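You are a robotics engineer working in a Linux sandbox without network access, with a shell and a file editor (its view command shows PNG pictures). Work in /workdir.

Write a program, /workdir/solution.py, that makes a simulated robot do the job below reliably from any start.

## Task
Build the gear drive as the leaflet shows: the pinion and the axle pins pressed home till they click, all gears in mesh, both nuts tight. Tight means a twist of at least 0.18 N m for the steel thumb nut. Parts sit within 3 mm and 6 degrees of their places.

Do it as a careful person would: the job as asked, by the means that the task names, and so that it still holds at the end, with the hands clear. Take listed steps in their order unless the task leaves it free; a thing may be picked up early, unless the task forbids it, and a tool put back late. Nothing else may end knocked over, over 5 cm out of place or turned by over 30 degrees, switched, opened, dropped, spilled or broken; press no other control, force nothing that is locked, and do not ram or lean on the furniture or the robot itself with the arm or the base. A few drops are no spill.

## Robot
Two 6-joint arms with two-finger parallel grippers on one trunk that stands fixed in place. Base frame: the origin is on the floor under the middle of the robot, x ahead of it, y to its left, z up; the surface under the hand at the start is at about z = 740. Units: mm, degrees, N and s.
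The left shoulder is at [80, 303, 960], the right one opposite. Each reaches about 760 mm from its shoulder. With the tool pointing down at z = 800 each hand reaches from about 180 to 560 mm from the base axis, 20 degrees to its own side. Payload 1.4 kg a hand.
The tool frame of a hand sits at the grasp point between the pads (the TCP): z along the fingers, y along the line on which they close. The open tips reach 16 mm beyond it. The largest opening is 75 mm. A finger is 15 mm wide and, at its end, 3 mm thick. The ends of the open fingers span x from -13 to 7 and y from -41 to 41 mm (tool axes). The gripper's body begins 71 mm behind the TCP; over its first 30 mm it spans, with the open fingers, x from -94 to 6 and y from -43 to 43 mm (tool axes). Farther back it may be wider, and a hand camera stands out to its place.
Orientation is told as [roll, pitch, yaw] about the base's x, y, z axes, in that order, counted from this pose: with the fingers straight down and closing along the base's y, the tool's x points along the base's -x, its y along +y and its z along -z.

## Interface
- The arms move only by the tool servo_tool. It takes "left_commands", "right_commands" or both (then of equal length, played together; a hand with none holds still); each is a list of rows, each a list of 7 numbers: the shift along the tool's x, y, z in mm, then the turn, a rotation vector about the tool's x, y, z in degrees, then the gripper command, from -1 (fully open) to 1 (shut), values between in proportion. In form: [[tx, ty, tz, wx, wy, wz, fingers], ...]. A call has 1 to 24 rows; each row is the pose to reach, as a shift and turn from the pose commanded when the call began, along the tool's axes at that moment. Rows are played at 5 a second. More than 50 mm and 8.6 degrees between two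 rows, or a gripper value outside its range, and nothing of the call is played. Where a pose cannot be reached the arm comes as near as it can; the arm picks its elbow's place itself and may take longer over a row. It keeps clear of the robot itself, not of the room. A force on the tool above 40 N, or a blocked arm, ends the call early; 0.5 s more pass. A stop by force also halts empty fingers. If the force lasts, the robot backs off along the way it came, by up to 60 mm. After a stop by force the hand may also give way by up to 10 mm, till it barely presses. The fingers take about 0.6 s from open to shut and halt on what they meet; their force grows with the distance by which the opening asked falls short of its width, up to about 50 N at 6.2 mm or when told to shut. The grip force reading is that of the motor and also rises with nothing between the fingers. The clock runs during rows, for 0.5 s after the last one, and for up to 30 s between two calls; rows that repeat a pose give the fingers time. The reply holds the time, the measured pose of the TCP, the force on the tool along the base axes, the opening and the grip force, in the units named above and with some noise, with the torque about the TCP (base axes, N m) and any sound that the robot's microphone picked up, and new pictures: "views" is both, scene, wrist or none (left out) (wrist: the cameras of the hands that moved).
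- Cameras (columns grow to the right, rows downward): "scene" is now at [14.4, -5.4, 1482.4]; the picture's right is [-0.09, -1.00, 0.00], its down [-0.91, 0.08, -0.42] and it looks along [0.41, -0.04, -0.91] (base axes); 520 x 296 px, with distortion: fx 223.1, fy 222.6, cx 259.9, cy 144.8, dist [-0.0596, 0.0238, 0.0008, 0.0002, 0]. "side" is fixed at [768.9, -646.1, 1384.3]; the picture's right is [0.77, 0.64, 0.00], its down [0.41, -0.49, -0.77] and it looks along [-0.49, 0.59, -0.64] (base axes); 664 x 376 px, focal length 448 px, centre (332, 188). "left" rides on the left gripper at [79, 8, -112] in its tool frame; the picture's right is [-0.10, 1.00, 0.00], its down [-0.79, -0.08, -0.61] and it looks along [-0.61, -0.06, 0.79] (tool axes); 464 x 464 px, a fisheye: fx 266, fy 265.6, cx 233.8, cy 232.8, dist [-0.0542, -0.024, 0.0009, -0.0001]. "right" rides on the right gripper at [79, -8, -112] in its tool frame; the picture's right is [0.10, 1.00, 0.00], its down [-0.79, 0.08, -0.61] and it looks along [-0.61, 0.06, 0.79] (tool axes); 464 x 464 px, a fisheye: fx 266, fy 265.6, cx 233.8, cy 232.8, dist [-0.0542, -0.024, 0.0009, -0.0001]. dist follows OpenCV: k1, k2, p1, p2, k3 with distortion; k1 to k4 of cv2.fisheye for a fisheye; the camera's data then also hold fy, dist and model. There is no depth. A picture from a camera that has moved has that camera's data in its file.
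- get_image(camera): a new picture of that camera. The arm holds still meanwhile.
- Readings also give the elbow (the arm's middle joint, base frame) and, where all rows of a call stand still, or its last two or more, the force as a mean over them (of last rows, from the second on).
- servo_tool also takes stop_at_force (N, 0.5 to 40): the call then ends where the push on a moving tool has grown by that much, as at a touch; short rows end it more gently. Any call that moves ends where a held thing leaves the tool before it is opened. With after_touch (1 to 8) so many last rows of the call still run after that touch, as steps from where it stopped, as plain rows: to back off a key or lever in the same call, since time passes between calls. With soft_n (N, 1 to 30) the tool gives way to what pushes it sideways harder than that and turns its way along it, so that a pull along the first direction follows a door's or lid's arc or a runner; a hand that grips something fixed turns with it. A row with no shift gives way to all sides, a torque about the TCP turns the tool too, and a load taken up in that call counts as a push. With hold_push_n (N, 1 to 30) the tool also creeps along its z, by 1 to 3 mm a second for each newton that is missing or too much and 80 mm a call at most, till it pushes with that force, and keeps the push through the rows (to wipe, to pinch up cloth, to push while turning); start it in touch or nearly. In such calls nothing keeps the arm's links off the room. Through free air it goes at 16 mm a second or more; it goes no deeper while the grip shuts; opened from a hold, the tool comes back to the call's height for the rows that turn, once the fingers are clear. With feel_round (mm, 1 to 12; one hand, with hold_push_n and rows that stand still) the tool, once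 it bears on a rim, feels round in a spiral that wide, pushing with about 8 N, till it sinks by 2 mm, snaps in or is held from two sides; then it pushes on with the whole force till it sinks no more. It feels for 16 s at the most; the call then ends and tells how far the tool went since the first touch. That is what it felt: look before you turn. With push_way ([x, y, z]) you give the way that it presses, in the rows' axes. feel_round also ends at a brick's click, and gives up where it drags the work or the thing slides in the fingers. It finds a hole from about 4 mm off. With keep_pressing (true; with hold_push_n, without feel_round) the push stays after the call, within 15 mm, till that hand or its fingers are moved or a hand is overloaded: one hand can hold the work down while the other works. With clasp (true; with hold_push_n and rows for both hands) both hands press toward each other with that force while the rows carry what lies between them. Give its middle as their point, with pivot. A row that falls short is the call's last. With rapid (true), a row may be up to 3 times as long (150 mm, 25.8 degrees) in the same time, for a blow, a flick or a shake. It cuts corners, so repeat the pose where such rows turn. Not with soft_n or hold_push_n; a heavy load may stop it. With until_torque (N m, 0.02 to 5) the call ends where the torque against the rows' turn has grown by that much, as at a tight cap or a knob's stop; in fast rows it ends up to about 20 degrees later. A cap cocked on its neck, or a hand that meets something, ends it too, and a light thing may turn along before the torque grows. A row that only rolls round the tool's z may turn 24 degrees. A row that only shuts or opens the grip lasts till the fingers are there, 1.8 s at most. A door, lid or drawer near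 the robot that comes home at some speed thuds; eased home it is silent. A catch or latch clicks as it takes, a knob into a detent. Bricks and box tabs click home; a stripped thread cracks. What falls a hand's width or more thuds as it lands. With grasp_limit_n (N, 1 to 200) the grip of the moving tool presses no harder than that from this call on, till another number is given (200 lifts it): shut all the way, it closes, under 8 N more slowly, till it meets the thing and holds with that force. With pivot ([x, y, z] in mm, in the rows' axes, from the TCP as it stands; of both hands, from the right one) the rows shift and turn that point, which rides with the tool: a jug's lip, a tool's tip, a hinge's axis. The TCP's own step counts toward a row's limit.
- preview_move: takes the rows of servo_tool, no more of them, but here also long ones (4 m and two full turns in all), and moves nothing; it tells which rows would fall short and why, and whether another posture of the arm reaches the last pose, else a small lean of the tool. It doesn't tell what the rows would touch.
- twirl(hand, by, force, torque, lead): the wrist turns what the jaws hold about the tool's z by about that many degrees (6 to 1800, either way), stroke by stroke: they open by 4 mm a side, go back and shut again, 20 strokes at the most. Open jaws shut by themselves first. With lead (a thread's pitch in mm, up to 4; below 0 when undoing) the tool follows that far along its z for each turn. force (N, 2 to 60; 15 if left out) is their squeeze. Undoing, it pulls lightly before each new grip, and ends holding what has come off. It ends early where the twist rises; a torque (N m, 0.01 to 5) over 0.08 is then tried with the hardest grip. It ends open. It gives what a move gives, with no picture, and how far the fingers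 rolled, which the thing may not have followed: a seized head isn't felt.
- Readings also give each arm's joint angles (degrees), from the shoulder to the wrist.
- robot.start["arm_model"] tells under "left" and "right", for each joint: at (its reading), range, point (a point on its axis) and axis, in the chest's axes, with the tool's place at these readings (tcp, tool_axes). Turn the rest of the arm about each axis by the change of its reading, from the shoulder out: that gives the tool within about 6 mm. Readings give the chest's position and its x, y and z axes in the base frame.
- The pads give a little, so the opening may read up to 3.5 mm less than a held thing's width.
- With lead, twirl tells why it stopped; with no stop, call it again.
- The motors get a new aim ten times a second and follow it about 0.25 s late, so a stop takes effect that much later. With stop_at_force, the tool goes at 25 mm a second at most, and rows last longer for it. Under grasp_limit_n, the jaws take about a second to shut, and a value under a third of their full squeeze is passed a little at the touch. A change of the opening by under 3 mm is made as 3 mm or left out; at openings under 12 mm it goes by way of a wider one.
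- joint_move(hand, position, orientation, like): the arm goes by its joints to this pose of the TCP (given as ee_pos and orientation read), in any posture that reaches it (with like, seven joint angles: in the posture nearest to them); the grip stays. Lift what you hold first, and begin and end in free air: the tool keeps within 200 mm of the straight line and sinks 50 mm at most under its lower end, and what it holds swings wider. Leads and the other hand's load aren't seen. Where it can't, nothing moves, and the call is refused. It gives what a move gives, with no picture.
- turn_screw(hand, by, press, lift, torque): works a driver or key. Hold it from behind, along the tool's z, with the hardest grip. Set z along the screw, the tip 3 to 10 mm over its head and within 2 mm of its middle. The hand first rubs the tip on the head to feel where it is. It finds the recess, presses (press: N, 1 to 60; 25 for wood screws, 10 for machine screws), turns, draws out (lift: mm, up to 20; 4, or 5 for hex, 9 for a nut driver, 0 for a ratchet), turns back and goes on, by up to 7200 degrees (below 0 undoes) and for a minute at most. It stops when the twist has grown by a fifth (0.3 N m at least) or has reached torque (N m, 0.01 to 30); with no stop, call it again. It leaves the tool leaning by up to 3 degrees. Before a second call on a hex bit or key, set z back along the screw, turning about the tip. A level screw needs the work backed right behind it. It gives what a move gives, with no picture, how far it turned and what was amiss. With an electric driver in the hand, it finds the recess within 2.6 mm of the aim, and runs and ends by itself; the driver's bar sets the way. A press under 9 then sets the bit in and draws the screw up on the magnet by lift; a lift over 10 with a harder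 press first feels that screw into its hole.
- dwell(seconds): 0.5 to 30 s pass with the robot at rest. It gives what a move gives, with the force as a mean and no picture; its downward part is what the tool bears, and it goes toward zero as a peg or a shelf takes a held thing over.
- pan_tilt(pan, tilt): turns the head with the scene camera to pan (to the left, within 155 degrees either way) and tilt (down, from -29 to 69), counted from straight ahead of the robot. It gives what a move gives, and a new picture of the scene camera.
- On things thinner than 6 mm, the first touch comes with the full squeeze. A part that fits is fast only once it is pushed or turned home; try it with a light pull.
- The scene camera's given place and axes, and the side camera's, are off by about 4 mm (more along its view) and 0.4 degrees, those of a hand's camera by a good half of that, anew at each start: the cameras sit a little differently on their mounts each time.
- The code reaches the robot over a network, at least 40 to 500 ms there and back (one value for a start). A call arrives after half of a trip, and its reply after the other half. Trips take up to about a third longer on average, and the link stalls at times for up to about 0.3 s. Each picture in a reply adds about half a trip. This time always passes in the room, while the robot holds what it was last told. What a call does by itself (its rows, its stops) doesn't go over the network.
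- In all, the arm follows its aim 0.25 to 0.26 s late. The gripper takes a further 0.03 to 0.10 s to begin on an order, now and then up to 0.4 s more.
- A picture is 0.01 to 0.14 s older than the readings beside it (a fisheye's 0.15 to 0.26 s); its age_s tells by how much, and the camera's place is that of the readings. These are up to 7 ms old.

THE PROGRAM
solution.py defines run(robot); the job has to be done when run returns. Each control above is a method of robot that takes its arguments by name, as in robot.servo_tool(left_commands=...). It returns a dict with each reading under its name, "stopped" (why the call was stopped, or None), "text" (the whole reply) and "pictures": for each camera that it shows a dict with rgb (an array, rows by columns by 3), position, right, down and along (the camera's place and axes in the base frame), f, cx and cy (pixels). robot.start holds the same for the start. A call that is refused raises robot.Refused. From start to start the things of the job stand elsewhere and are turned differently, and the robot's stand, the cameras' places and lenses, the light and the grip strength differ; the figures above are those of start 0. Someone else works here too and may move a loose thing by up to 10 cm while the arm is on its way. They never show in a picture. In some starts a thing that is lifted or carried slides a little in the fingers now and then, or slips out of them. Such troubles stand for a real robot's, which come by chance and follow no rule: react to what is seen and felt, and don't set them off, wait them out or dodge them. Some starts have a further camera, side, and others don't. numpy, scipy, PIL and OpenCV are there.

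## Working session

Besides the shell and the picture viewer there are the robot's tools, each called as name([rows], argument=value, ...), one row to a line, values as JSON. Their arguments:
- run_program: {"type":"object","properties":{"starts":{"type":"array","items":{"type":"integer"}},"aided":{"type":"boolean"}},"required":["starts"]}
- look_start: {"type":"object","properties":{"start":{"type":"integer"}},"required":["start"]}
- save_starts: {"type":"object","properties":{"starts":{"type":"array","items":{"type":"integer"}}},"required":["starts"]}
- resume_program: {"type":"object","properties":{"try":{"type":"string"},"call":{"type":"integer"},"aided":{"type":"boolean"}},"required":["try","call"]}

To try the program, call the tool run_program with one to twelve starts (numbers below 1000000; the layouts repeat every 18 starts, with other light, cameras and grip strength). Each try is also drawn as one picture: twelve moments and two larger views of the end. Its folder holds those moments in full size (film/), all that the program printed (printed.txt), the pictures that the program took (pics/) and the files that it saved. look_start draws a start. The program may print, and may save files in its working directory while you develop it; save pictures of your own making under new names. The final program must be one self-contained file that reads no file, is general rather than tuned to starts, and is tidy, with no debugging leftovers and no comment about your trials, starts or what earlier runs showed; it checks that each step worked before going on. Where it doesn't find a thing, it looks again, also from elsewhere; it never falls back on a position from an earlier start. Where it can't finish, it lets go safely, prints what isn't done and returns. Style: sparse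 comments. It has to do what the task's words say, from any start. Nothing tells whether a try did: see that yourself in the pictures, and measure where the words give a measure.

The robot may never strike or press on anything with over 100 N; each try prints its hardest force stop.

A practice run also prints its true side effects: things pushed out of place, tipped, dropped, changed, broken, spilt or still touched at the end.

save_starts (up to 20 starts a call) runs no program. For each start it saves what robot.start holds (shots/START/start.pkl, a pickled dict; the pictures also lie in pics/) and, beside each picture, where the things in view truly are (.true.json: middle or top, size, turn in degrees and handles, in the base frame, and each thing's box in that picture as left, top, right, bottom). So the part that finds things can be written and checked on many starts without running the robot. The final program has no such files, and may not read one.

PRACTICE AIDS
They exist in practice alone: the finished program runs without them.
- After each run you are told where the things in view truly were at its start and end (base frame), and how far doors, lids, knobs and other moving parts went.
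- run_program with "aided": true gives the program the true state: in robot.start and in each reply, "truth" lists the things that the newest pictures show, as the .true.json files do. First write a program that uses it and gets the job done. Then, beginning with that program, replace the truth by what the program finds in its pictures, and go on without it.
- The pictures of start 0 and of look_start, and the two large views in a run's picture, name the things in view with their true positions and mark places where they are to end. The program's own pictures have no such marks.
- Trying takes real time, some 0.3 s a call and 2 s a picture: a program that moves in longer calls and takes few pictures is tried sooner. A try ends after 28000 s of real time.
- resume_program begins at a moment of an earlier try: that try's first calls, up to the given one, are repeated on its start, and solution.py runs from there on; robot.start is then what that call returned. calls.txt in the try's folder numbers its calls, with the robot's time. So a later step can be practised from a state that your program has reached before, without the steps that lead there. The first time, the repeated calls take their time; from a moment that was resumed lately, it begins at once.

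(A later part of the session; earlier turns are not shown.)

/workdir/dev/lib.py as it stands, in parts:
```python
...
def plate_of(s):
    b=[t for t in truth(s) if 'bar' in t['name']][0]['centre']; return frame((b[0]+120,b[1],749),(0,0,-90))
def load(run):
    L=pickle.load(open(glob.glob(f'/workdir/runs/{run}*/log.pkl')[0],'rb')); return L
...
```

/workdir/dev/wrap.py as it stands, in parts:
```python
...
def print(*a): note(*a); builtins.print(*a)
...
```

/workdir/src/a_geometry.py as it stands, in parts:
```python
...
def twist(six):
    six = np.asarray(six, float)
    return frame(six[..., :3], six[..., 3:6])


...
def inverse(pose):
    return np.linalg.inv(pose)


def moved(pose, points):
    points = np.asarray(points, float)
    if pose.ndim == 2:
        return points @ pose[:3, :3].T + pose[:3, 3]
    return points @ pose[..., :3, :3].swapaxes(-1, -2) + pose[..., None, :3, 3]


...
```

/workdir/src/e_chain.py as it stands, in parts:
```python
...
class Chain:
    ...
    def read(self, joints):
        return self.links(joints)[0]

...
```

```bash
cd /workdir; cat src/k_job.py src/l_run.py; echo ------; cat dev/wrap.py dev/x6.py dev/res.sh dev/sub.py dev/lg.sh
```

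```text
# ---------------------------------------------------------------- the job

BAR_TOP = DECK + SLEEVE.height + BAR.height
PRESSES = (10, 15, 20, 25, 30)
SNUG, TIGHT = 0.12, 0.33


class Builder(Worker):
    """The steps of the leaflet."""

    def push_home(self, arm, seat):
        """Lowers the held part and presses it till it clicks or is down."""
        def home():
            trace('home', self.foot(arm)[:3, 3] - seat.pose[:3, 3], lean(self.foot(arm)), arm.force, arm.heard)
            return 'snap' in arm.heard if seat.clicks else self.height(arm) < seat.pose[2, 3] + 1.2

        goal = self.hand_at(arm, seat, hand_yaw(arm.pose))
        arm.glide(goal, 4)
        for force in PRESSES if seat.clicks else (4,):
            if home():
                return
            arm.press(goal, force)
        if not seat.clicks:
            for turn in (4, -4, 8, -8, 0) if arm.held.shape.teeth else (1.5, -1.5, 0):
                if self.height(arm) > seat.pose[2, 3] + 3:
                    arm.press(seat.pose @ spin(turn / len(arm.held.shape.feet)) @ inverse(seat.pose) @ goal, 4)
        home()

    def inspect(self, shape, seat, view=None, heights=(0,)):
        """The part as pictures show it on its mate, or None. The first picture is searched at these heights."""
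        for scatter in (None, 0, 60):
            if scatter is not None:
                view, heights = self.look_at(seat.pose[:2, 3], None, 150, scatter), np.arange(0, seat.lift + 1, 5)
            if view:
                guesses = [Thing(shape, raised(seat.pose, height), True) for height in heights]
                pose, found = max((self.sight(view, guess, (0.8, 0.8, 2.5, 0.3, 0.3, 3)) for guess in guesses),
                                  key=lambda pair: pair[1].share)
                trace('inspect', pose[:3, 3] - seat.pose[:3, 3], heading(pose), found.share)
                if found.share > SURE:
                    return Thing(shape, frame(pose[:3, 3], heading(pose) * UP), True)
        return None

    def thread(self, shape, seat, thing):
        """Gets the part onto its mate, or takes hold of it again if it is there as thing; gives the arm."""
        if thing is None:
            arm = self.fetch(shape, seat)
            arm.heard = ''
            self.insert(arm, seat)
            return arm
        grasp = self.plan(thing, seat)
        if grasp.arm is None:
            raise Trouble(f'the {shape.name} cannot be gripped where it is')
        self.pick(grasp)
        return grasp.arm

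    def fallen_on(self, shape, seat):
        """The part, if it has slipped out of the fingers onto its mate."""
        for lost in self.things:
            if lost.lost and norm(lost.pose[:2, 3] - seat.pose[:2, 3]) < 12 and (thing := self.inspect(shape, seat)):
                self.things[self.things.index(lost)] = thing
                self.wanted[shape.name] -= 1
                return thing
        return None

    def leave(self, arm, seat):
        """Lets go of the part on its mate; gives it as a thing, as it is seen or else as it was felt."""
        shape, height = arm.held.shape, max(0, self.height(arm) - seat.pose[2, 3])
        felt = Thing(shape, frame(seat.pose[:3, 3] + height * UP, heading(self.foot(arm)) * UP), True)
        self.release(arm)
        thing = self.inspect(shape, seat, self.look(arm), {0, height} if height > 3 else (0,)) or felt
        if height < 1.5 and thing.pose[2, 3] < seat.pose[2, 3] + 4:
            thing.pose[2, 3] = seat.pose[2, 3]
        self.things.append(thing)
        return thing

    def place(self, shape, seat):
        """Puts a part on its seat and makes sure that it is home; gives it as a thing."""
        thing, clicked, presses = None, not seat.clicks, 0
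        for _ in range(9):
            try:
                arm = self.thread(shape, seat, thing)
            except Trouble as trouble:
                trace('TROUBLE', trouble)
                why = trouble
                for arm in self.arms:
                    arm.mishaps.append(arm.pose)
                self.recover()
                thing = thing or self.fallen_on(shape, seat)
            else:
                with suppress(Trouble):
                    self.push_home(arm, seat)
                clicked, presses = clicked or 'snap' in arm.heard, presses + 1
                thing, why = self.leave(arm, seat), Trouble(f'the {shape.name} does not go home')
            if thing and thing.pose[2, 3] < seat.pose[2, 3] + 2.2 and (clicked or presses > 2):
                thing.pose[2, 3] = seat.pose[2, 3]
                return thing
        raise why

    def sweep(self, nut):
        """The arm, tilt and yaws of the widest easy stroke round a nut."""
        grip, yaws = NUT.grips[0], np.arange(0, 360, 6)
        best = (-np.inf, None, 0, None)
        for arm in self.arms:
            for tilt in TILTS[1:9]:
                hands = frame(nut.pose[:3, 3]) @ grip.hand(yaws, np.full(len(yaws), tilt))
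                costs = self.effort(arm, hands, 16, grip.width + 12, [nut])
                for count in range(5, 27, 3):
                    means = np.mean([np.roll(costs, k) for k in range(count)], 0)
                    score = 30 * np.log(count) - means.min() - abs(tilt)
                    if score > best[0]:
                        best = (score, arm, tilt, yaws[means.argmin()] - 6 * np.arange(count))
        if best[1] is None:
            raise Trouble('no hand can turn the nut')
        return best[1:]

    def wind(self, arm, nut, idle):
        """Turns the gripped nut on by small steps while it resists; gives the twist that it last took."""
        centre, start = frame(nut.pose[:3, 3]), arm.pose
        for step in range(1, 12):
            arm.follow([arm.joints_for(centre @ spin(-3.5 * step) @ inverse(centre) @ start)], hold=3)
            torque = arm.torque[2] + np.cross(arm.pose[:3, 3] - nut.pose[:3, 3], arm.force)[2] / 1000
            trace('wind', step, torque, idle, (arm.aim - arm.motors)[5], arm.force, arm.opening)
            if not SNUG < torque - idle < TIGHT:
                break
        return torque

    def run_down(self, nut):
        """Turns a nut stroke by stroke till it is tight. The light grip of a stroke slips before it overtightens."""
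        arm, tilt, yaws = self.sweep(nut)
        grip, idle = NUT.grips[0], [0.05]
        trace('sweep', arm.side, tilt, yaws[0], yaws[-1])
        hands, opening = grip.hand(yaws, np.full(len(yaws), tilt)), grip.width + 12
        drops = (yaws[0] - yaws) / 360 * THREAD_PITCH
        self.use(arm)
        start = frame(nut.pose[:3, 3]) @ hands[0]
        self.travel(arm, arm.chain.reach(raised(start, 16))[0], settle=True, look=True, opening=opening)
        for stroke in range(int(9 * THREAD_PITCH / drops[-1])):
            seen, found = self.sight(self.look(arm), nut, (0.5, 0.5, 2, 0.2, 0.2, 1))
            if found.share > SURE:
                nut.pose[2, 3] = np.clip(nut.pose[2, 3] + 0.4 * (seen[2, 3] - 0.5 - nut.pose[2, 3]), BAR_TOP, THREAD_TOP)
            poses = frame(nut.pose[:3, 3]) @ hands
            if stroke == 0:
                arm.glide(poses[0], 2)
            if norm(arm.miss(poses[0])) > 2.5:
                arm.settle(poses[0], 1.5)
            trace('stroke', stroke, nut.pose[2, 3], seen[2, 3], found.share, arm.miss(poses[0]))
            arm.rest(opening=0, hold=3, grasp_limit_n=200)
            if abs(arm.opening - grip.width + 1) > 3:
                raise Trouble('the fingers did not close on the nut')
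            torque = self.wind(arm, nut, np.median(idle))
            tight = torque - np.median(idle) >= TIGHT
            if not tight:
                idle.append(min(torque, 0.15))
                ahead = wrapped(yaws - hand_yaw(arm.pose)) < -2
                arm.follow(arm.chain.reach(raised(poses, -1.5 - drops))[0][ahead], grasp_limit_n=20)
                nut.pose[2, 3] = max(BAR_TOP, nut.pose[2, 3] - drops[-1])
            if tight:
                self.let_go(arm, opening, 25)
                return
            arm.rest(hold=1)
            arm.rest(opening=opening, hold=3)
            arm.follow(arm.chain.reach(frame(nut.pose[:3, 3]) @ hands)[0][-2::-1], look=True)
        raise Trouble('the nut does not get tight')

    def fit_motor(self):
        self.driver = self.place(MOTOR, Seat(frame((RING, 0, DECK)), RING_TOP, 360))

    def fit_pinion(self):
        shaft = moved(self.driver.pose, (SHAFT, 0, 0))[:2]
        self.driver = self.place(PINION, Seat(frame((*shaft, DECK + 26)), DECK + 35.5, depth=3.5, clicks=True))

    def fit_pin(self, k):
        self.place(PIN, Seat(frame((SOCKETS[k], 0, DECK)), SOCKET_TOP, depth=1.8, clicks=True))

    def fit_spacer(self, k):
        self.place(SPACERS[k], Seat(frame((SOCKETS[k], 0, SOCKET_TOP)), DECK + PIN.height))

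    def fit_gear(self, k):
        turn = -wrapped(heading(self.driver.pose) - 180, 36) * 10 / 26
        pose = frame((SOCKETS[k], 0, SOCKET_TOP + SPACERS[k].height), turn * UP)
        self.driver = self.place(GEARS[k], Seat(pose, DECK + PIN.height, 360 / 26))

    def fit_sleeve(self, k):
        self.place(SLEEVE, Seat(frame((STUDS[k], 0, DECK)), STUD_TOP))

    def fit_bar(self):
        self.place(BAR, Seat(frame((0, 0, BAR_TOP - BAR.height)), STUD_TOP, 360))

    def fit_nut(self, k):
        nut = self.place(NUT, Seat(frame((STUDS[k], 0, THREAD_TOP)), STUD_TOP))
        nut.pose[:2, 3] = STUDS[k], 0
        for attempt in range(5):
            try:
                self.run_down(nut)
                break
            except Trouble as trouble:
                trace('TROUBLE', trouble)
                if attempt == 4:
                    raise
                self.recover()
        if nut.pose[2, 3] > BAR_TOP + 3:
            raise Trouble('the nut has jammed above the bar')

    def steps(self):
        return ([('the motor', self.fit_motor), ('the pinion', self.fit_pinion)]
                + [(f'axle pin {k + 1}', partial(self.fit_pin, k)) for k in range(3)]
                + [(f'the {SPACERS[k].name}', partial(self.fit_spacer, k)) for k in range(3)]
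                + [(f'the {GEARS[k].name}', partial(self.fit_gear, k)) for k in range(3)]
                + [(f'sleeve {k + 1}', partial(self.fit_sleeve, k)) for k in range(2)]
                + [('the bridge bar', self.fit_bar)]
                + [(f'thumb nut {k + 1}', partial(self.fit_nut, k)) for k in range(2)])


def run(robot):
    builder = Builder(robot)
    steps = builder.steps()
    try:
        builder.prepare()
        while steps:
            _, step = steps[0]
            step()
            del steps[0]
    except Trouble as trouble:
        print(f'Stopped: {trouble}. Not fitted:', ', '.join(name for name, _ in steps))
    try:
        builder.recover()
    except Trouble as trouble:
        print(f'The hands are not empty: {trouble}.')
------


# ---- dev wrapper
import pickle, time, traceback
np.set_printoptions(suppress=True, precision=2, linewidth=190)
CALLS, VIEWS, FITS = [], [], []
import builtins
_log = open('log.txt', 'w')
def note(*a): builtins.print(*a, file=_log, flush=True)
def print(*a): note(*a); builtins.print(*a)
class Spy:
    def __init__(s, robot): s.robot = robot; s.start = robot.start; s.Refused = robot.Refused; s.n = 0; s.t = 0
    def __getattr__(s, name):
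        if name.startswith('__') or name == 'robot': raise AttributeError(name)
        def f(**kw):
            r = getattr(s.robot, name)(**kw); s.n += 1; s.t = r.get('time_s', s.t)
            CALLS.append((s.n, name, kw, {k: v for k, v in r.items() if k not in ('pictures', 'text')}))
            for k, v in r.items():
                if k not in s.start and 'mean force' not in k and 'joints allow' not in k and k != 'truth': note(f'   [{s.n}] {k}: {v}')
            return r
        return f
    def __getstate__(s): return {'n': s.n, 't': s.t}
    def __setstate__(s, d): s.__dict__.update(d)
_view = Arm.view
def view_(arm):
    v = _view(arm); v.n = len(VIEWS)
    VIEWS.append(dict(side=arm.side, joints=arm.joints.copy(), aim=arm.aim.copy(), opening=arm.opening, pic=arm.reply['pictures'][arm.side], prior=v.pose.copy(), view=v, call=arm.robot.n, cov=arm.chain.doubt(arm.joints, arm.mount)[1], truth=arm.reply.get('truth')))
    if len(VIEWS) > 3: shrink(VIEWS[-4])
    return v
def shrink(d):
    v = d.pop('view', None)
    if v is not None: d.update(pose=v.pose, mount=v.mount, held=v.held, gain=v.rgb.mean((0, 1)) / d['pic']['rgb'].mean((0, 1)))
Arm.view = view_
_fit = fit
def fit(view, model, place, cov, *a, **kw):
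    import sys
    f = _fit(view, model, place, cov, *a, **kw); M = place(f.values); who = sys._getframe(1)
    name = getattr(getattr(who.f_locals.get('thing'), 'shape', None), 'name', '')
    FITS.append(dict(n=getattr(view, 'n', -1), who=who.f_code.co_name, name=name, px=view.pixels(moved(M, f.edges[:, :3])), hits=f.hits, M=M, values=f.values, cov=f.cov, prior=cov))
    note(f'     fit v{FITS[-1]["n"]} {who.f_code.co_name} {name} {f.hits.sum()}/{len(f.hits)} {f.values} sd {np.sqrt(np.diag(f.cov))}')
    return f
def dump(bench=None):
    for d in VIEWS: shrink(d)
    arms = {a.side: dict(a.chain.__dict__, mount=a.mount, lags=a.lags) for a in bench.arms} if bench else None
    pickle.dump(dict(calls=CALLS, views=VIEWS, fits=FITS, arms=arms), open('log.pkl', 'wb'))
def trace(*a): note('  ', f"[{len(CALLS)}]", *[np.round(x, 2) if isinstance(x, (float, np.floating)) else x for x in a])
def save(b, name='state'):
    pickle.dump(dict(n=b.robot.n, things=[((PARTS + [HOLDER, STAND]).index(t.shape), t.pose, t.fixed, t.lost) for t in b.things], wanted=b.wanted, driver=getattr(b, 'driver', b.plate).pose,
        arms=[dict(chain=a.chain.__dict__, **{k: getattr(a, k) for k in ('mount', 'mount_cov', 'lags', 'aim', 'grip')}) for a in b.arms]), open(name + '.pkl', 'wb'))
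def restore(robot, D):
    S = PARTS + [HOLDER, STAND]
    robot.start = dict(robot.start, pictures={s: dict(rgb=np.zeros((4, 4, 3)), f=1, cx=0, cy=0, right=(1, 0, 0), down=(0, 1, 0), along=(0, 0, 1), position=(0, 0, 0)) for s in ('left', 'right')})
    b = Builder(robot)
    b.things = [Thing(S[n], *r) for n, *r in D['things']]; b.wanted = D['wanted']; b.driver = Thing(None, D['driver'])
    for a, d in zip(b.arms, D['arms']):
        a.chain.__dict__.update(d.pop('chain')); a.__dict__.update(d); a.take(robot.start, a.aim)
    return b
def run(robot):
    robot = Spy(robot); b = Builder(robot); name = 'prepare'
    try:
        b.prepare(); note([(t.shape.name, t.pose[:2, 3].round().tolist()) for t in b.things])
        for k, (name, step) in enumerate(b.steps()):
            note('STEP', name, robot.t, robot.n); save(b, f'state{k}'); step()
        b.recover()
    except Trouble as e: print(name, e); note(traceback.format_exc())
    finally:
        import resource; note('rss', resource.getrusage(resource.RUSAGE_SELF).ru_maxrss // 1024); dump(b)
#!/bin/bash
# res.sh statefile experiment : builds a solution that starts from a saved state
cd /workdir; dev/build.sh wrap; python3 -c "
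import base64,zlib;print('import base64,zlib\nSTATE=pickle.loads(zlib.decompress(base64.b64decode(%r)))'%base64.b64encode(zlib.compress(open('$1','rb').read())))" >> solution.py; cat dev/$2.py >> solution.py
def sub(f,a,b,n=1):
    import glob
    f=glob.glob(f'/workdir/src/{f}_*.py')[0] if len(f)==1 else f
    s=open(f).read(); assert a in s,(f,a); assert n==0 or s.count(a)==n,(s.count(a),a); open(f,'w').write(s.replace(a,b))
#!/bin/bash
# log without the fit lines
grep -v '^     fit' /workdir/runs/$1*/log.txt | grep -v '^\[(' | cut -c1-${2:-150}
```

```bash
cd /workdir; ls runs | tail -12; ls runs/026*/ | head -60; cat dev/lib.py dev/plans.py dev/vf.py dev/vw.py; nproc; free -m
```

```text
018_start9
019_start9
020_start9
021_start9
022_start9
024_start0
025_start0
026_start0
026_start12
026_start4
026_start5
026_start9
runs/026_start0/:
calls.txt
film
film.png
log.pkl
log.txt
pics
printed.txt
solution.py
state0.pkl
state1.pkl
state10.pkl
state11.pkl
state12.pkl
state13.pkl
state14.pkl
state15.pkl
state2.pkl
state3.pkl
state4.pkl
state5.pkl
state6.pkl
state7.pkl
state8.pkl
state9.pkl

runs/026_start12/:
calls.txt
film
film.png
log.pkl
log.txt
pics
printed.txt
solution.py
state0.pkl
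state1.pkl
state2.pkl
state3.pkl
state4.pkl
state5.pkl

runs/026_start4/:
calls.txt
film
film.png
log.pkl
log.txt
pics
printed.txt
solution.py
state0.pkl
state1.pkl
state10.pkl
state11.pkl
state12.pkl
state13.pkl
state14.pkl
state15.pkl
state2.pkl
import glob,pickle,time,json,sys
for f in sorted(glob.glob('/workdir/src/[a-z]_*.py')): exec(compile(open(f).read(),f,'exec'))
np.set_printoptions(suppress=True,precision=2,linewidth=170)
def tile(ims,cols,out='/workdir/v/a.png'):
    h=max(i.shape[0] for i in ims); w=max(i.shape[1] for i in ims)
    ims=[np.pad(i,((0,h-i.shape[0]),(0,w-i.shape[1]),(0,0))) for i in ims]
    while len(ims)%cols: ims.append(np.zeros_like(ims[0]))
    cv2.imwrite(out,np.vstack([np.hstack(ims[i:i+cols]) for i in range(0,len(ims),cols)]))
def overlay(rgb,sets,size=310,text='',box=None,flip=True,gamma=.8):
    """sets: list of (pixels, bgr)"""
    if box is None:
        P=np.vstack([p for p,c in sets]); lo,hi=P.min(0),P.max(0); c=(lo+hi)/2; h=max((hi-lo).max()/2+10,22)
    else: c,h=np.array(box[:2],float),box[2]
    k=size/(2*h)*(-1 if flip else 1); A=np.array([[k,0,size/2-k*c[0]],[0,k,size/2-k*c[1]]])
    im=cv2.warpAffine((255*(np.clip(rgb,0,255)/255.)**gamma).astype(np.uint8)[:,:,::-1].copy(),A,(size,size),flags=cv2.INTER_CUBIC)
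    for p,col in sets:
        for u,v in p*k+A[:,2]:
            if abs(u)<3000 and abs(v)<3000: cv2.circle(im,(int(round(u*8)),int(round(v*8))),6,col,-1,cv2.LINE_AA,3)
    cv2.putText(im,text,(3,14),0,.45,(255,255,0),1,cv2.LINE_AA); return im
def truth(s):
    T={}
    for f in glob.glob(f'/workdir/shots/{s%18}/pics/*.true.json'):
        for t in json.load(open(f))['things']: T[(t['name'],tuple(t['centre']))]=t
    return list(T.values())
def plate_of(s):
    b=[t for t in truth(s) if 'bar' in t['name']][0]['centre']; return frame((b[0]+120,b[1],749),(0,0,-90))
def load(run):
    L=pickle.load(open(glob.glob(f'/workdir/runs/{run}*/log.pkl')[0],'rb')); return L
def mkview(d):
    v=View(d['pic']); v.rgb=v.rgb*d['gain'].astype(np.float32); v.pose=d['pose']; v.mount=d['mount']; v.opening=d['opening']; v.held=d['held']; return v
def chain_of(L,side):
    c=Chain.__new__(Chain); c.__dict__.update(L['arms'][side]); return c
RUNS=[('011',15),('009_start1',1),('010_start0',0),('010_start8',8),('010_start13',13),('010_start16',16)]
def plot(sets,title='',size=(260,260),line=False):
    """sets: (x,y,bgr)"""
    im=np.full((size[1],size[0],3),255,np.uint8); X=np.concatenate([s[0] for s in sets]); Y=np.concatenate([s[1] for s in sets]); lo=np.array([X.min(),Y.min()]); hi=np.array([X.max(),Y.max()])+1e-6
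    for x,y,c in sets:
        P=((np.c_[x,y]-lo)/(hi-lo)*(size[0]-50,40-size[1])+(42,size[1]-20)).astype(np.int32)
        for p in P: cv2.circle(im,tuple(p.tolist()),2,c,-1,cv2.LINE_AA)
        if line: cv2.polylines(im,[P],False,c,1,cv2.LINE_AA)
    for t,p in((title,(60,12)),(f'{hi[1]:.2f}',(0,22)),(f'{(hi[1]+lo[1])/2:.2f}',(0,size[1]//2)),(f'{lo[1]:.2f}',(0,size[1]-20)),(f'{lo[0]:.2f}',(35,size[1]-4)),(f'{hi[0]:.2f}',(size[0]-42,size[1]-4))): cv2.putText(im,t,p,0,.4,(0,0,0),1,cv2.LINE_AA)
    return cv2.rectangle(im,(0,0),(size[0]-1,size[1]-1),(150,150,150))
COL=[(0,0,220),(0,150,0),(220,0,0),(0,160,220),(160,0,160),(160,160,0),(0,0,0),(120,120,120)]
NAMES={'motor':'red gear motor','pinion':'white pinion','sleeve':'black sleeve','thumb nut':'steel thumb nut'}
def true_poses(s,shape):
    P=inverse(plate_of(s)); out=[]
    for t in truth(s):
        if t['name']==NAMES.get(shape.name,shape.name):
            c=moved(P,t['centre']); p=frame((c[0],c[1],BAR.rest*(shape is BAR)),(0,0,t['yaw']+90)); out.append(p@frame((-11.5,0,0)) if shape is MOTOR else p)
    return out
def old(d): v=mkview(d); v.pose=frame((0,0,1.6))@v.pose; return v
def bench():
    b=Bench.__new__(Bench); b.plate=Thing(Plate(),np.eye(4),True); b.things=[]; b.wanted=dict(KIT); b.random=np.random.default_rng(0); return b
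exec(open('/workdir/dev/lib.py').read())
def trace(*a): pass
def fake(s):
    st=pickle.load(open(f'/workdir/shots/{s}/start.pkl','rb')); R=type('R',(),dict(start=st)); b=Builder(R)
    for a in b.arms: a.chain.stand=inverse(plate_of(s))
    b.things=[Thing(sh,p) for sh in PARTS[:-2] for p in true_poses(s,sh)]
    if s==7: b.things.append(Thing(SPACERS[0],frame((*moved(inverse(plate_of(s)),(601,275,749))[:2],0))))
    return b
for s in map(int,sys.argv[1:]):
    b=fake(s); out=[]; t0=time.time()
    def place(shape,seat,*a,**k):
        g=min((b.plan(t,seat) for t in b.loose(shape)),key=lambda g:g.cost); mark=''
        if g.cost>110 and (shape is not PIN or g.cost==np.inf): g=min((b.plan(t) for t in b.loose(shape)),key=lambda g:g.cost); mark='*'
        if mark or g.cost>45: out.append(f'{mark}{shape.name[:2]}{shape.name.split()[-1][:2]}:'+(f'{g.arm.side[0]}{g.tilt}/{g.grip.cost}/{g.cost:.0f}' if g.arm else 'NONE'))
        b.things.remove(g.thing or b.loose(shape)[0]); t=Thing(shape,seat.pose.copy(),True); b.things.append(t); return t
    def run_down(nut):
        nut.pose[2,3]=BAR_TOP; a,t,y=b.sweep(nut); out.append(f'sweep:{a.side[0]}{t}/{y[0]-y[-1]}')
    b.place=place; b.run_down=run_down
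    for n,st in b.steps(): st()
    print(s,' '.join(out),round(time.time()-t0),flush=True)
exec(open('/workdir/dev/lib.py').read())
# vf.py run:call:x:y ... : the view of that call around a plate point, with the fits near it
ims=[]; Ls={}
for a in sys.argv[1:]:
    run,c,x,y,*z=a.split(':'); L=Ls.setdefault(run,None) or load(run); Ls[run]=L
    for n,d in enumerate(L['views']):
        if d['call']==int(c):
            v=mkview(d); p=v.pixels(moved(inverse(v.pose),np.array([float(x),float(y),float(z[0]) if z else 10])))
            F=[f for f in L['fits'] if f['n']==n and f['who']=='refine' and len(f['px']) and norm(f['px'].mean(0)-p)<40]
            f=max(F,key=lambda f:f['hits'].sum()) if F else None
            sets=[(f['px'][f['hits']],(0,255,0)),(f['px'][~f['hits']],(0,0,255))] if f else []
            ims.append(overlay(v.rgb,sets,box=(*p,70),text=f"c{c} v{n} "+(f"{f['hits'].sum()}/{len(f['hits'])}" if f else ''),flip=False))
tile(ims,4)
exec(open('/workdir/dev/lib.py').read())
# vw.py run call0 call1 [zoom]: the views between two calls, with the last refine fit
L=load(sys.argv[1]); a,b=map(int,sys.argv[2:4]); z=float(sys.argv[4]) if len(sys.argv)>4 else 150; ims=[]
for n,d in enumerate(L['views']):
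    if a<=d['call']<=b:
        F=[f for f in L['fits'] if f['n']==n and f['who']=='refine' and len(f['px'])] if len(sys.argv)>5 else []
        sets=[s for f in F[-1:] for s in ((f['px'][f['hits']],(0,255,0)),(f['px'][~f['hits']],(0,0,255)))]
        ims.append(overlay(d['pic']['rgb']*d['gain'],sets,box=(232,232 if z>200 else 225,z),text=f"v{n} c{d['call']} {d['side'][0]} {d['opening']:.1f}",flip=False))
tile(ims[:12],4)
2
               total        used        free      shared  buff/cache   available
Mem:            3984         315        3711          13         164        3669
Swap:              0           0           0
```

View /workdir/start0/pics/000_side.png

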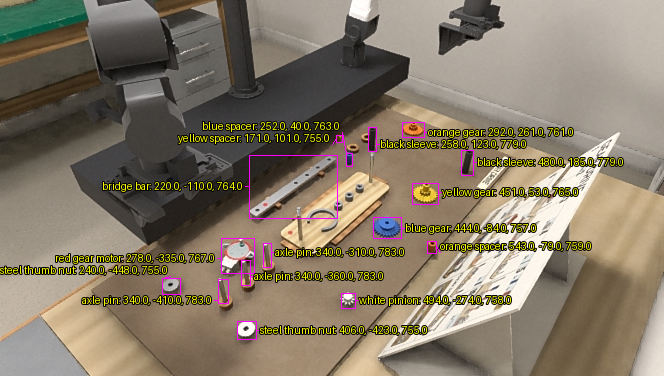

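```bash
cd /workdir; cat > dev/t9.py <<'E'
exec(open('/workdir/dev/lib.py').read())
for r in sorted(glob.glob('/workdir/runs/02[456]*/state0.pkl')):
    D=pickle.load(open(r,'rb')); s=int(r.split('start')[1].split('/')[0])
    c=[a['chain'] for a in D['arms']]; st=c[0]['stand']; true=plate_of(s)
    p=moved(inverse(true),(163,0,857))
    def err(b): return moved(inverse(b),p)-(163,0,857)
    e=[x['errors'][:6] for x in c]
    print(r.split('/')[-2], 'stand',err(st).round(1),'L',err(twist(e[0])@st).round(1),'R',err(twist(e[1])@st).round(1),'mean3',err(twist((e[0]+e[1])/3)@st).round(1))
E
python3 dev/t9.py; dev/lg.sh 026_start5 | tail -50
```

```text
026_start0 stand [ 1.8  1.  -4.1] L [-6.1  1.1  0.3] R [15.1  1.2 -3.2] mean3 [ 3.6  1.  -2.4]
026_start12 stand [ 0.  -3.2 -0.2] L [13.1  1.3 -2.3] R [ 3.  -3.4 -4.2] mean3 [ 5.4 -1.8 -2.2]
026_start4 stand [ 1.8 -6.5 -1.8] L [13.2 -2.3 -0.1] R [-18.6  -3.2   1.7] mean3 [-1.2 -4.1 -0.2]
026_start5 stand [ 6.2 -2.2 -2.2] L [-0.6  4.   1.6] R [-4.1  1.1  0.1] mean3 [ 0.5  0.9 -0.2]
026_start9 stand [11.2 -4.7 -3.5] L [-1.1  3.3 -0.3] R [-12.3  -2.2   1.8] mean3 [-0.7 -1.3 -0.7]
   [247] plan True 7.78 left 30 0
   [253] grip [ 0.3   0.26 -0.15] [-0.13 -0.95  2.48]
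   [263] insert 0 [0.03 0.41] -10.39 0.26 [ 0.13 -0.11  0.65]
   [264] home [-0.24 -0.16  1.29] 0.15 [-0.02  0.06  2.74] 
   [265] home [ 0.23 -0.45  1.15] 0.15 [ 0.03 -0.36  6.87] 
   [268] inspect [-0.5   0.19  0.33] 34.06 0.7
STEP sleeve 1 737.0 268
   [268] plan True 27.37 left 0 0
   [275] grip [-0.48  0.37 -0.34] [0.44 0.58 0.34]
   [286] insert 0 [-0.14  0.75] -11.68 0.17 [-0.14  0.    0.63]
   [287] home [-0.14 -0.39  0.92] 0.08 [-0.13  0.12  3.81] 
   [290] inspect [ 0.04 -0.16 -0.  ] 0.0 0.6
STEP sleeve 2 799.7 290
   [290] plan False 99.46 left 90 -25
   [292] TROUBLE the sleeve is not where it was
   [294] plan False inf None 0 0
   [294] TROUBLE there is no way to take the sleeve to its place
   [294] plan False inf None 0 0
   [294] TROUBLE there is no way to take the sleeve to its place
   [294] plan False inf None 0 0
   [294] TROUBLE there is no way to take the sleeve to its place
   [294] plan False inf None 0 0
   [294] TROUBLE there is no way to take the sleeve to its place
   [294] plan False inf None 0 0
   [294] TROUBLE there is no way to take the sleeve to its place
   [294] plan False inf None 0 0
   [294] TROUBLE there is no way to take the sleeve to its place
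   [294] plan False inf None 0 0
   [294] TROUBLE there is no way to take the sleeve to its place
   [294] plan False inf None 0 0
   [294] TROUBLE there is no way to take the sleeve to its place
sleeve 2 there is no way to take the sleeve to its place
Traceback (most recent call last):
  File "solution.py", line 1966, in run
    note('STEP', name, robot.t, robot.n); save(b, f'state{k}'); step()
                                                                ~~~~^^
  File "solution.py", line 1859, in fit_sleeve
    self.place(SLEEVE, Seat(frame((STUDS[k], 0, DECK)), STUD_TOP))
    ~~~~~~~~~~^^^^^^^^^^^^^^^^^^^^^^^^^^^^^^^^^^^^^^^^^^^^^^^^^^^^
  File "solution.py", line 1772, in place
    raise why
  File "solution.py", line 1756, in place
    arm = self.thread(shape, seat, thing)
  File "solution.py", line 1721, in thread
    arm = self.fetch(shape, seat)
  File "solution.py", line 1655, in fetch
    raise Trouble(f'there is no way to take the {shape.name} to its place')
<run_path>.Trouble: there is no way to take the sleeve to its place

rss 310
```

```bash
cd /workdir; dev/lg.sh 026_start4 | grep STEP; dev/lg.sh 026_start4 | sed -n '/STEP thumb nut 2/,$p' | cut -c1-120 | head -90; grep -h -i -E "slid|TROUBLE" runs/026*/log.txt | cut -c1-130 | uniq | head -50
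```

```text
STEP the motor 127.0 34
STEP the pinion 176.3 51
STEP axle pin 1 227.8 72
STEP axle pin 2 276.9 91
STEP axle pin 3 333.0 113
STEP the yellow spacer 382.9 132
STEP the orange spacer 475.8 167
STEP the blue spacer 535.1 189
STEP the yellow gear 588.9 209
STEP the orange gear 645.0 230
STEP the blue gear 683.9 246
STEP sleeve 1 740.2 266
STEP sleeve 2 790.8 284
STEP the bridge bar 844.0 301
STEP thumb nut 1 901.2 324
STEP thumb nut 2 1300.4 487
STEP thumb nut 2 1300.4 487
   [487] plan True 29.91 right 90 -35
   [496] grip [-0.26 -0.71 -0.18] [0.32 0.28 0.62]
   [504] insert 0 [-0.14  0.69] -8.13 0.35 [-0.38  1.81  1.42]
   [505] home [0.57 1.11 0.23] 0.51 [-0.29  0.21  0.43] 
   [508] inspect [0.46 0.62 1.3 ] -0.0 0.67
   [508] sweep right 0 204 54
   [511] stroke 0 84.8 85.01 0.64 [ 0.86  0.02 -1.8 ]
   [513] wind 1 0.06 0.05 1.19 [ 1.5  -0.6   0.48] 26.2
   [520] stroke 1 84.38 85.02 0.65 [-0.17  0.22 -0.75]
   [522] wind 1 0.05 0.06 1.36 [ 1.44  0.17 -0.16] 25.9
   [528] stroke 2 83.97 84.63 0.65 [ 0.03 -0.62 -1.54]
   [530] wind 1 0.06 0.05 1.03 [ 1.38 -0.2   0.36] 25.5
   [536] stroke 3 83.44 83.93 0.67 [-0.15 -1.01 -1.71]
   [538] wind 1 0.05 0.06 1.34 [ 1.24  0.26 -0.14] 25.2
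   [545] stroke 4 82.84 83.23 0.72 [ 0.62  0.   -0.78]
   [547] wind 1 0.06 0.05 1.33 [1.15 0.57 0.24] 25.5
   [553] stroke 5 82.23 82.6 0.68 [ 0.51 -0.41 -1.04]
   [555] wind 1 0.01 0.06 0.99 [ 1.72 -0.45  0.26] 25.5
   [561] stroke 6 81.76 82.34 0.72 [-0.57 -0.99 -1.14]
   [563] wind 1 -0.01 0.05 0.61 [ 1.5  -0.33 -0.03] 25.9
   [569] stroke 7 81.25 81.76 0.8 [-0.44 -0.57 -1.63]
   [571] wind 1 0.01 0.05 1.15 [1.13 0.07 0.11] 26.2
   [578] stroke 8 80.84 81.51 0.77 [-0.25 -0.2  -0.34]
   [580] wind 1 0.01 0.05 0.74 [ 1.58 -0.16  0.44] 26.2
   [586] stroke 9 80.4 81.03 0.73 [ 0.51 -0.87 -1.73]
   [588] wind 1 0.06 0.05 0.87 [ 2.01 -0.88  0.15] 25.5
   [594] stroke 10 79.87 80.36 0.65 [ 0.66 -0.36 -1.59]
   [596] wind 1 0.08 0.05 0.76 [ 1.48 -0.78  0.09] 25.2
   [602] stroke 11 79.44 80.07 0.68 [-0.16 -0.52 -0.78]
   [604] wind 1 0.05 0.05 0.92 [ 1.17 -0.48  0.53] 25.5
   [610] stroke 12 78.84 79.22 0.69 [ 0.57 -1.01 -1.43]
   [612] wind 1 0.06 0.05 0.51 [ 2.27 -0.98  0.42] 25.5
   [618] stroke 13 78.14 78.39 0.69 [ 0.49 -0.97 -0.98]
   [620] wind 1 0.04 0.05 0.63 [ 1.93 -1.66  0.04] 25.5
   [626] stroke 14 77.45 77.7 0.63 [ 0.27 -1.33 -1.08]
   [628] wind 1 0.06 0.05 0.48 [ 2.14 -1.48  0.2 ] 25.9
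   [634] stroke 15 77.37 78.53 0.62 [-0.07 -2.05 -1.33]
   [636] wind 1 0.38 0.05 2.3 [ 2.58 -1.07  0.12] 25.5
   [637] wind 2 0.43 0.05 3.03 [ 1.84 -1.39  0.8 ] 25.5
rss 310
   [62] TROUBLE the pinion is not where it was
   [80] slid [  0.15   0.16  -0.42   0.16  -0.1  -66.55] 25 33 41
   [150] TROUBLE the yellow spacer is not where it was
   [160] TROUBLE the yellow spacer is not where it was
   [170] TROUBLE the yellow spacer is not where it was
   [377] TROUBLE the right arm was stopped: stopped in row 6 (right hand): the held thing left the tool; the commanded pose is now
   [580] TROUBLE the left arm was stopped: stopped in row 12 (left hand): the held thing left the tool; the commanded pose is now 
   [602] TROUBLE the right arm was stopped: stopped in row 14 (right hand): the held thing left the tool; the commanded pose is no
   [83] slid [ -0.47   0.34   0.19   0.47   1.72 -66.36] 21 29 38
   [133] slid [-1.06  0.4  -0.57  0.33  1.02 -0.01] 13 18 28
   [152] slid [-0.82 -0.51 -0.15 -0.6   0.69 -0.01] 28 35 48
   [166] TROUBLE there is no room to put the yellow spacer down
    raise Trouble(f'there is no room to put the {shape.name} down')
<run_path>.Trouble: there is no room to put the yellow spacer down
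    raise Trouble(f'the {arm.held.shape.name} cannot be put down')
<run_path>.Trouble: the yellow spacer cannot be put down
   [86] slid [-0.69 -1.18 -0.85 -1.28  0.49 -0.04] 16 26 38
   [144] TROUBLE the left arm was stopped: stopped in row 15 (left hand): the held thing left the tool; the commanded pose is now 
   [159] slid [-0.65 -0.36 -0.96 -0.    0.03  0.  ] 24 35 61
   [329] TROUBLE the thumb nut is not where it was
   [292] TROUBLE the sleeve is not where it was
   [294] TROUBLE there is no way to take the sleeve to its place
    raise Trouble(f'there is no way to take the {shape.name} to its place')
<run_path>.Trouble: there is no way to take the sleeve to its place
   [48] TROUBLE the left arm was stopped: stopped in row 5 (left hand): the held thing left the tool; the commanded pose is now th
   [60] TROUBLE the fingers do not get down round the motor
   [72] TROUBLE the fingers do not get down round the motor
   [86] TROUBLE the fingers do not get down round the motor
   [103] TROUBLE the right arm was stopped: stopped in row 13 (right hand): the held thing left the tool; the commanded pose is no
   [146] TROUBLE no motor is to be seen
   [188] TROUBLE no motor is to be seen
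   [229] TROUBLE no motor is to be seen
   [271] TROUBLE no motor is to be seen
    raise Trouble(f'no {shape.name} is to be seen')
<run_path>.Trouble: no motor is to be seen
```

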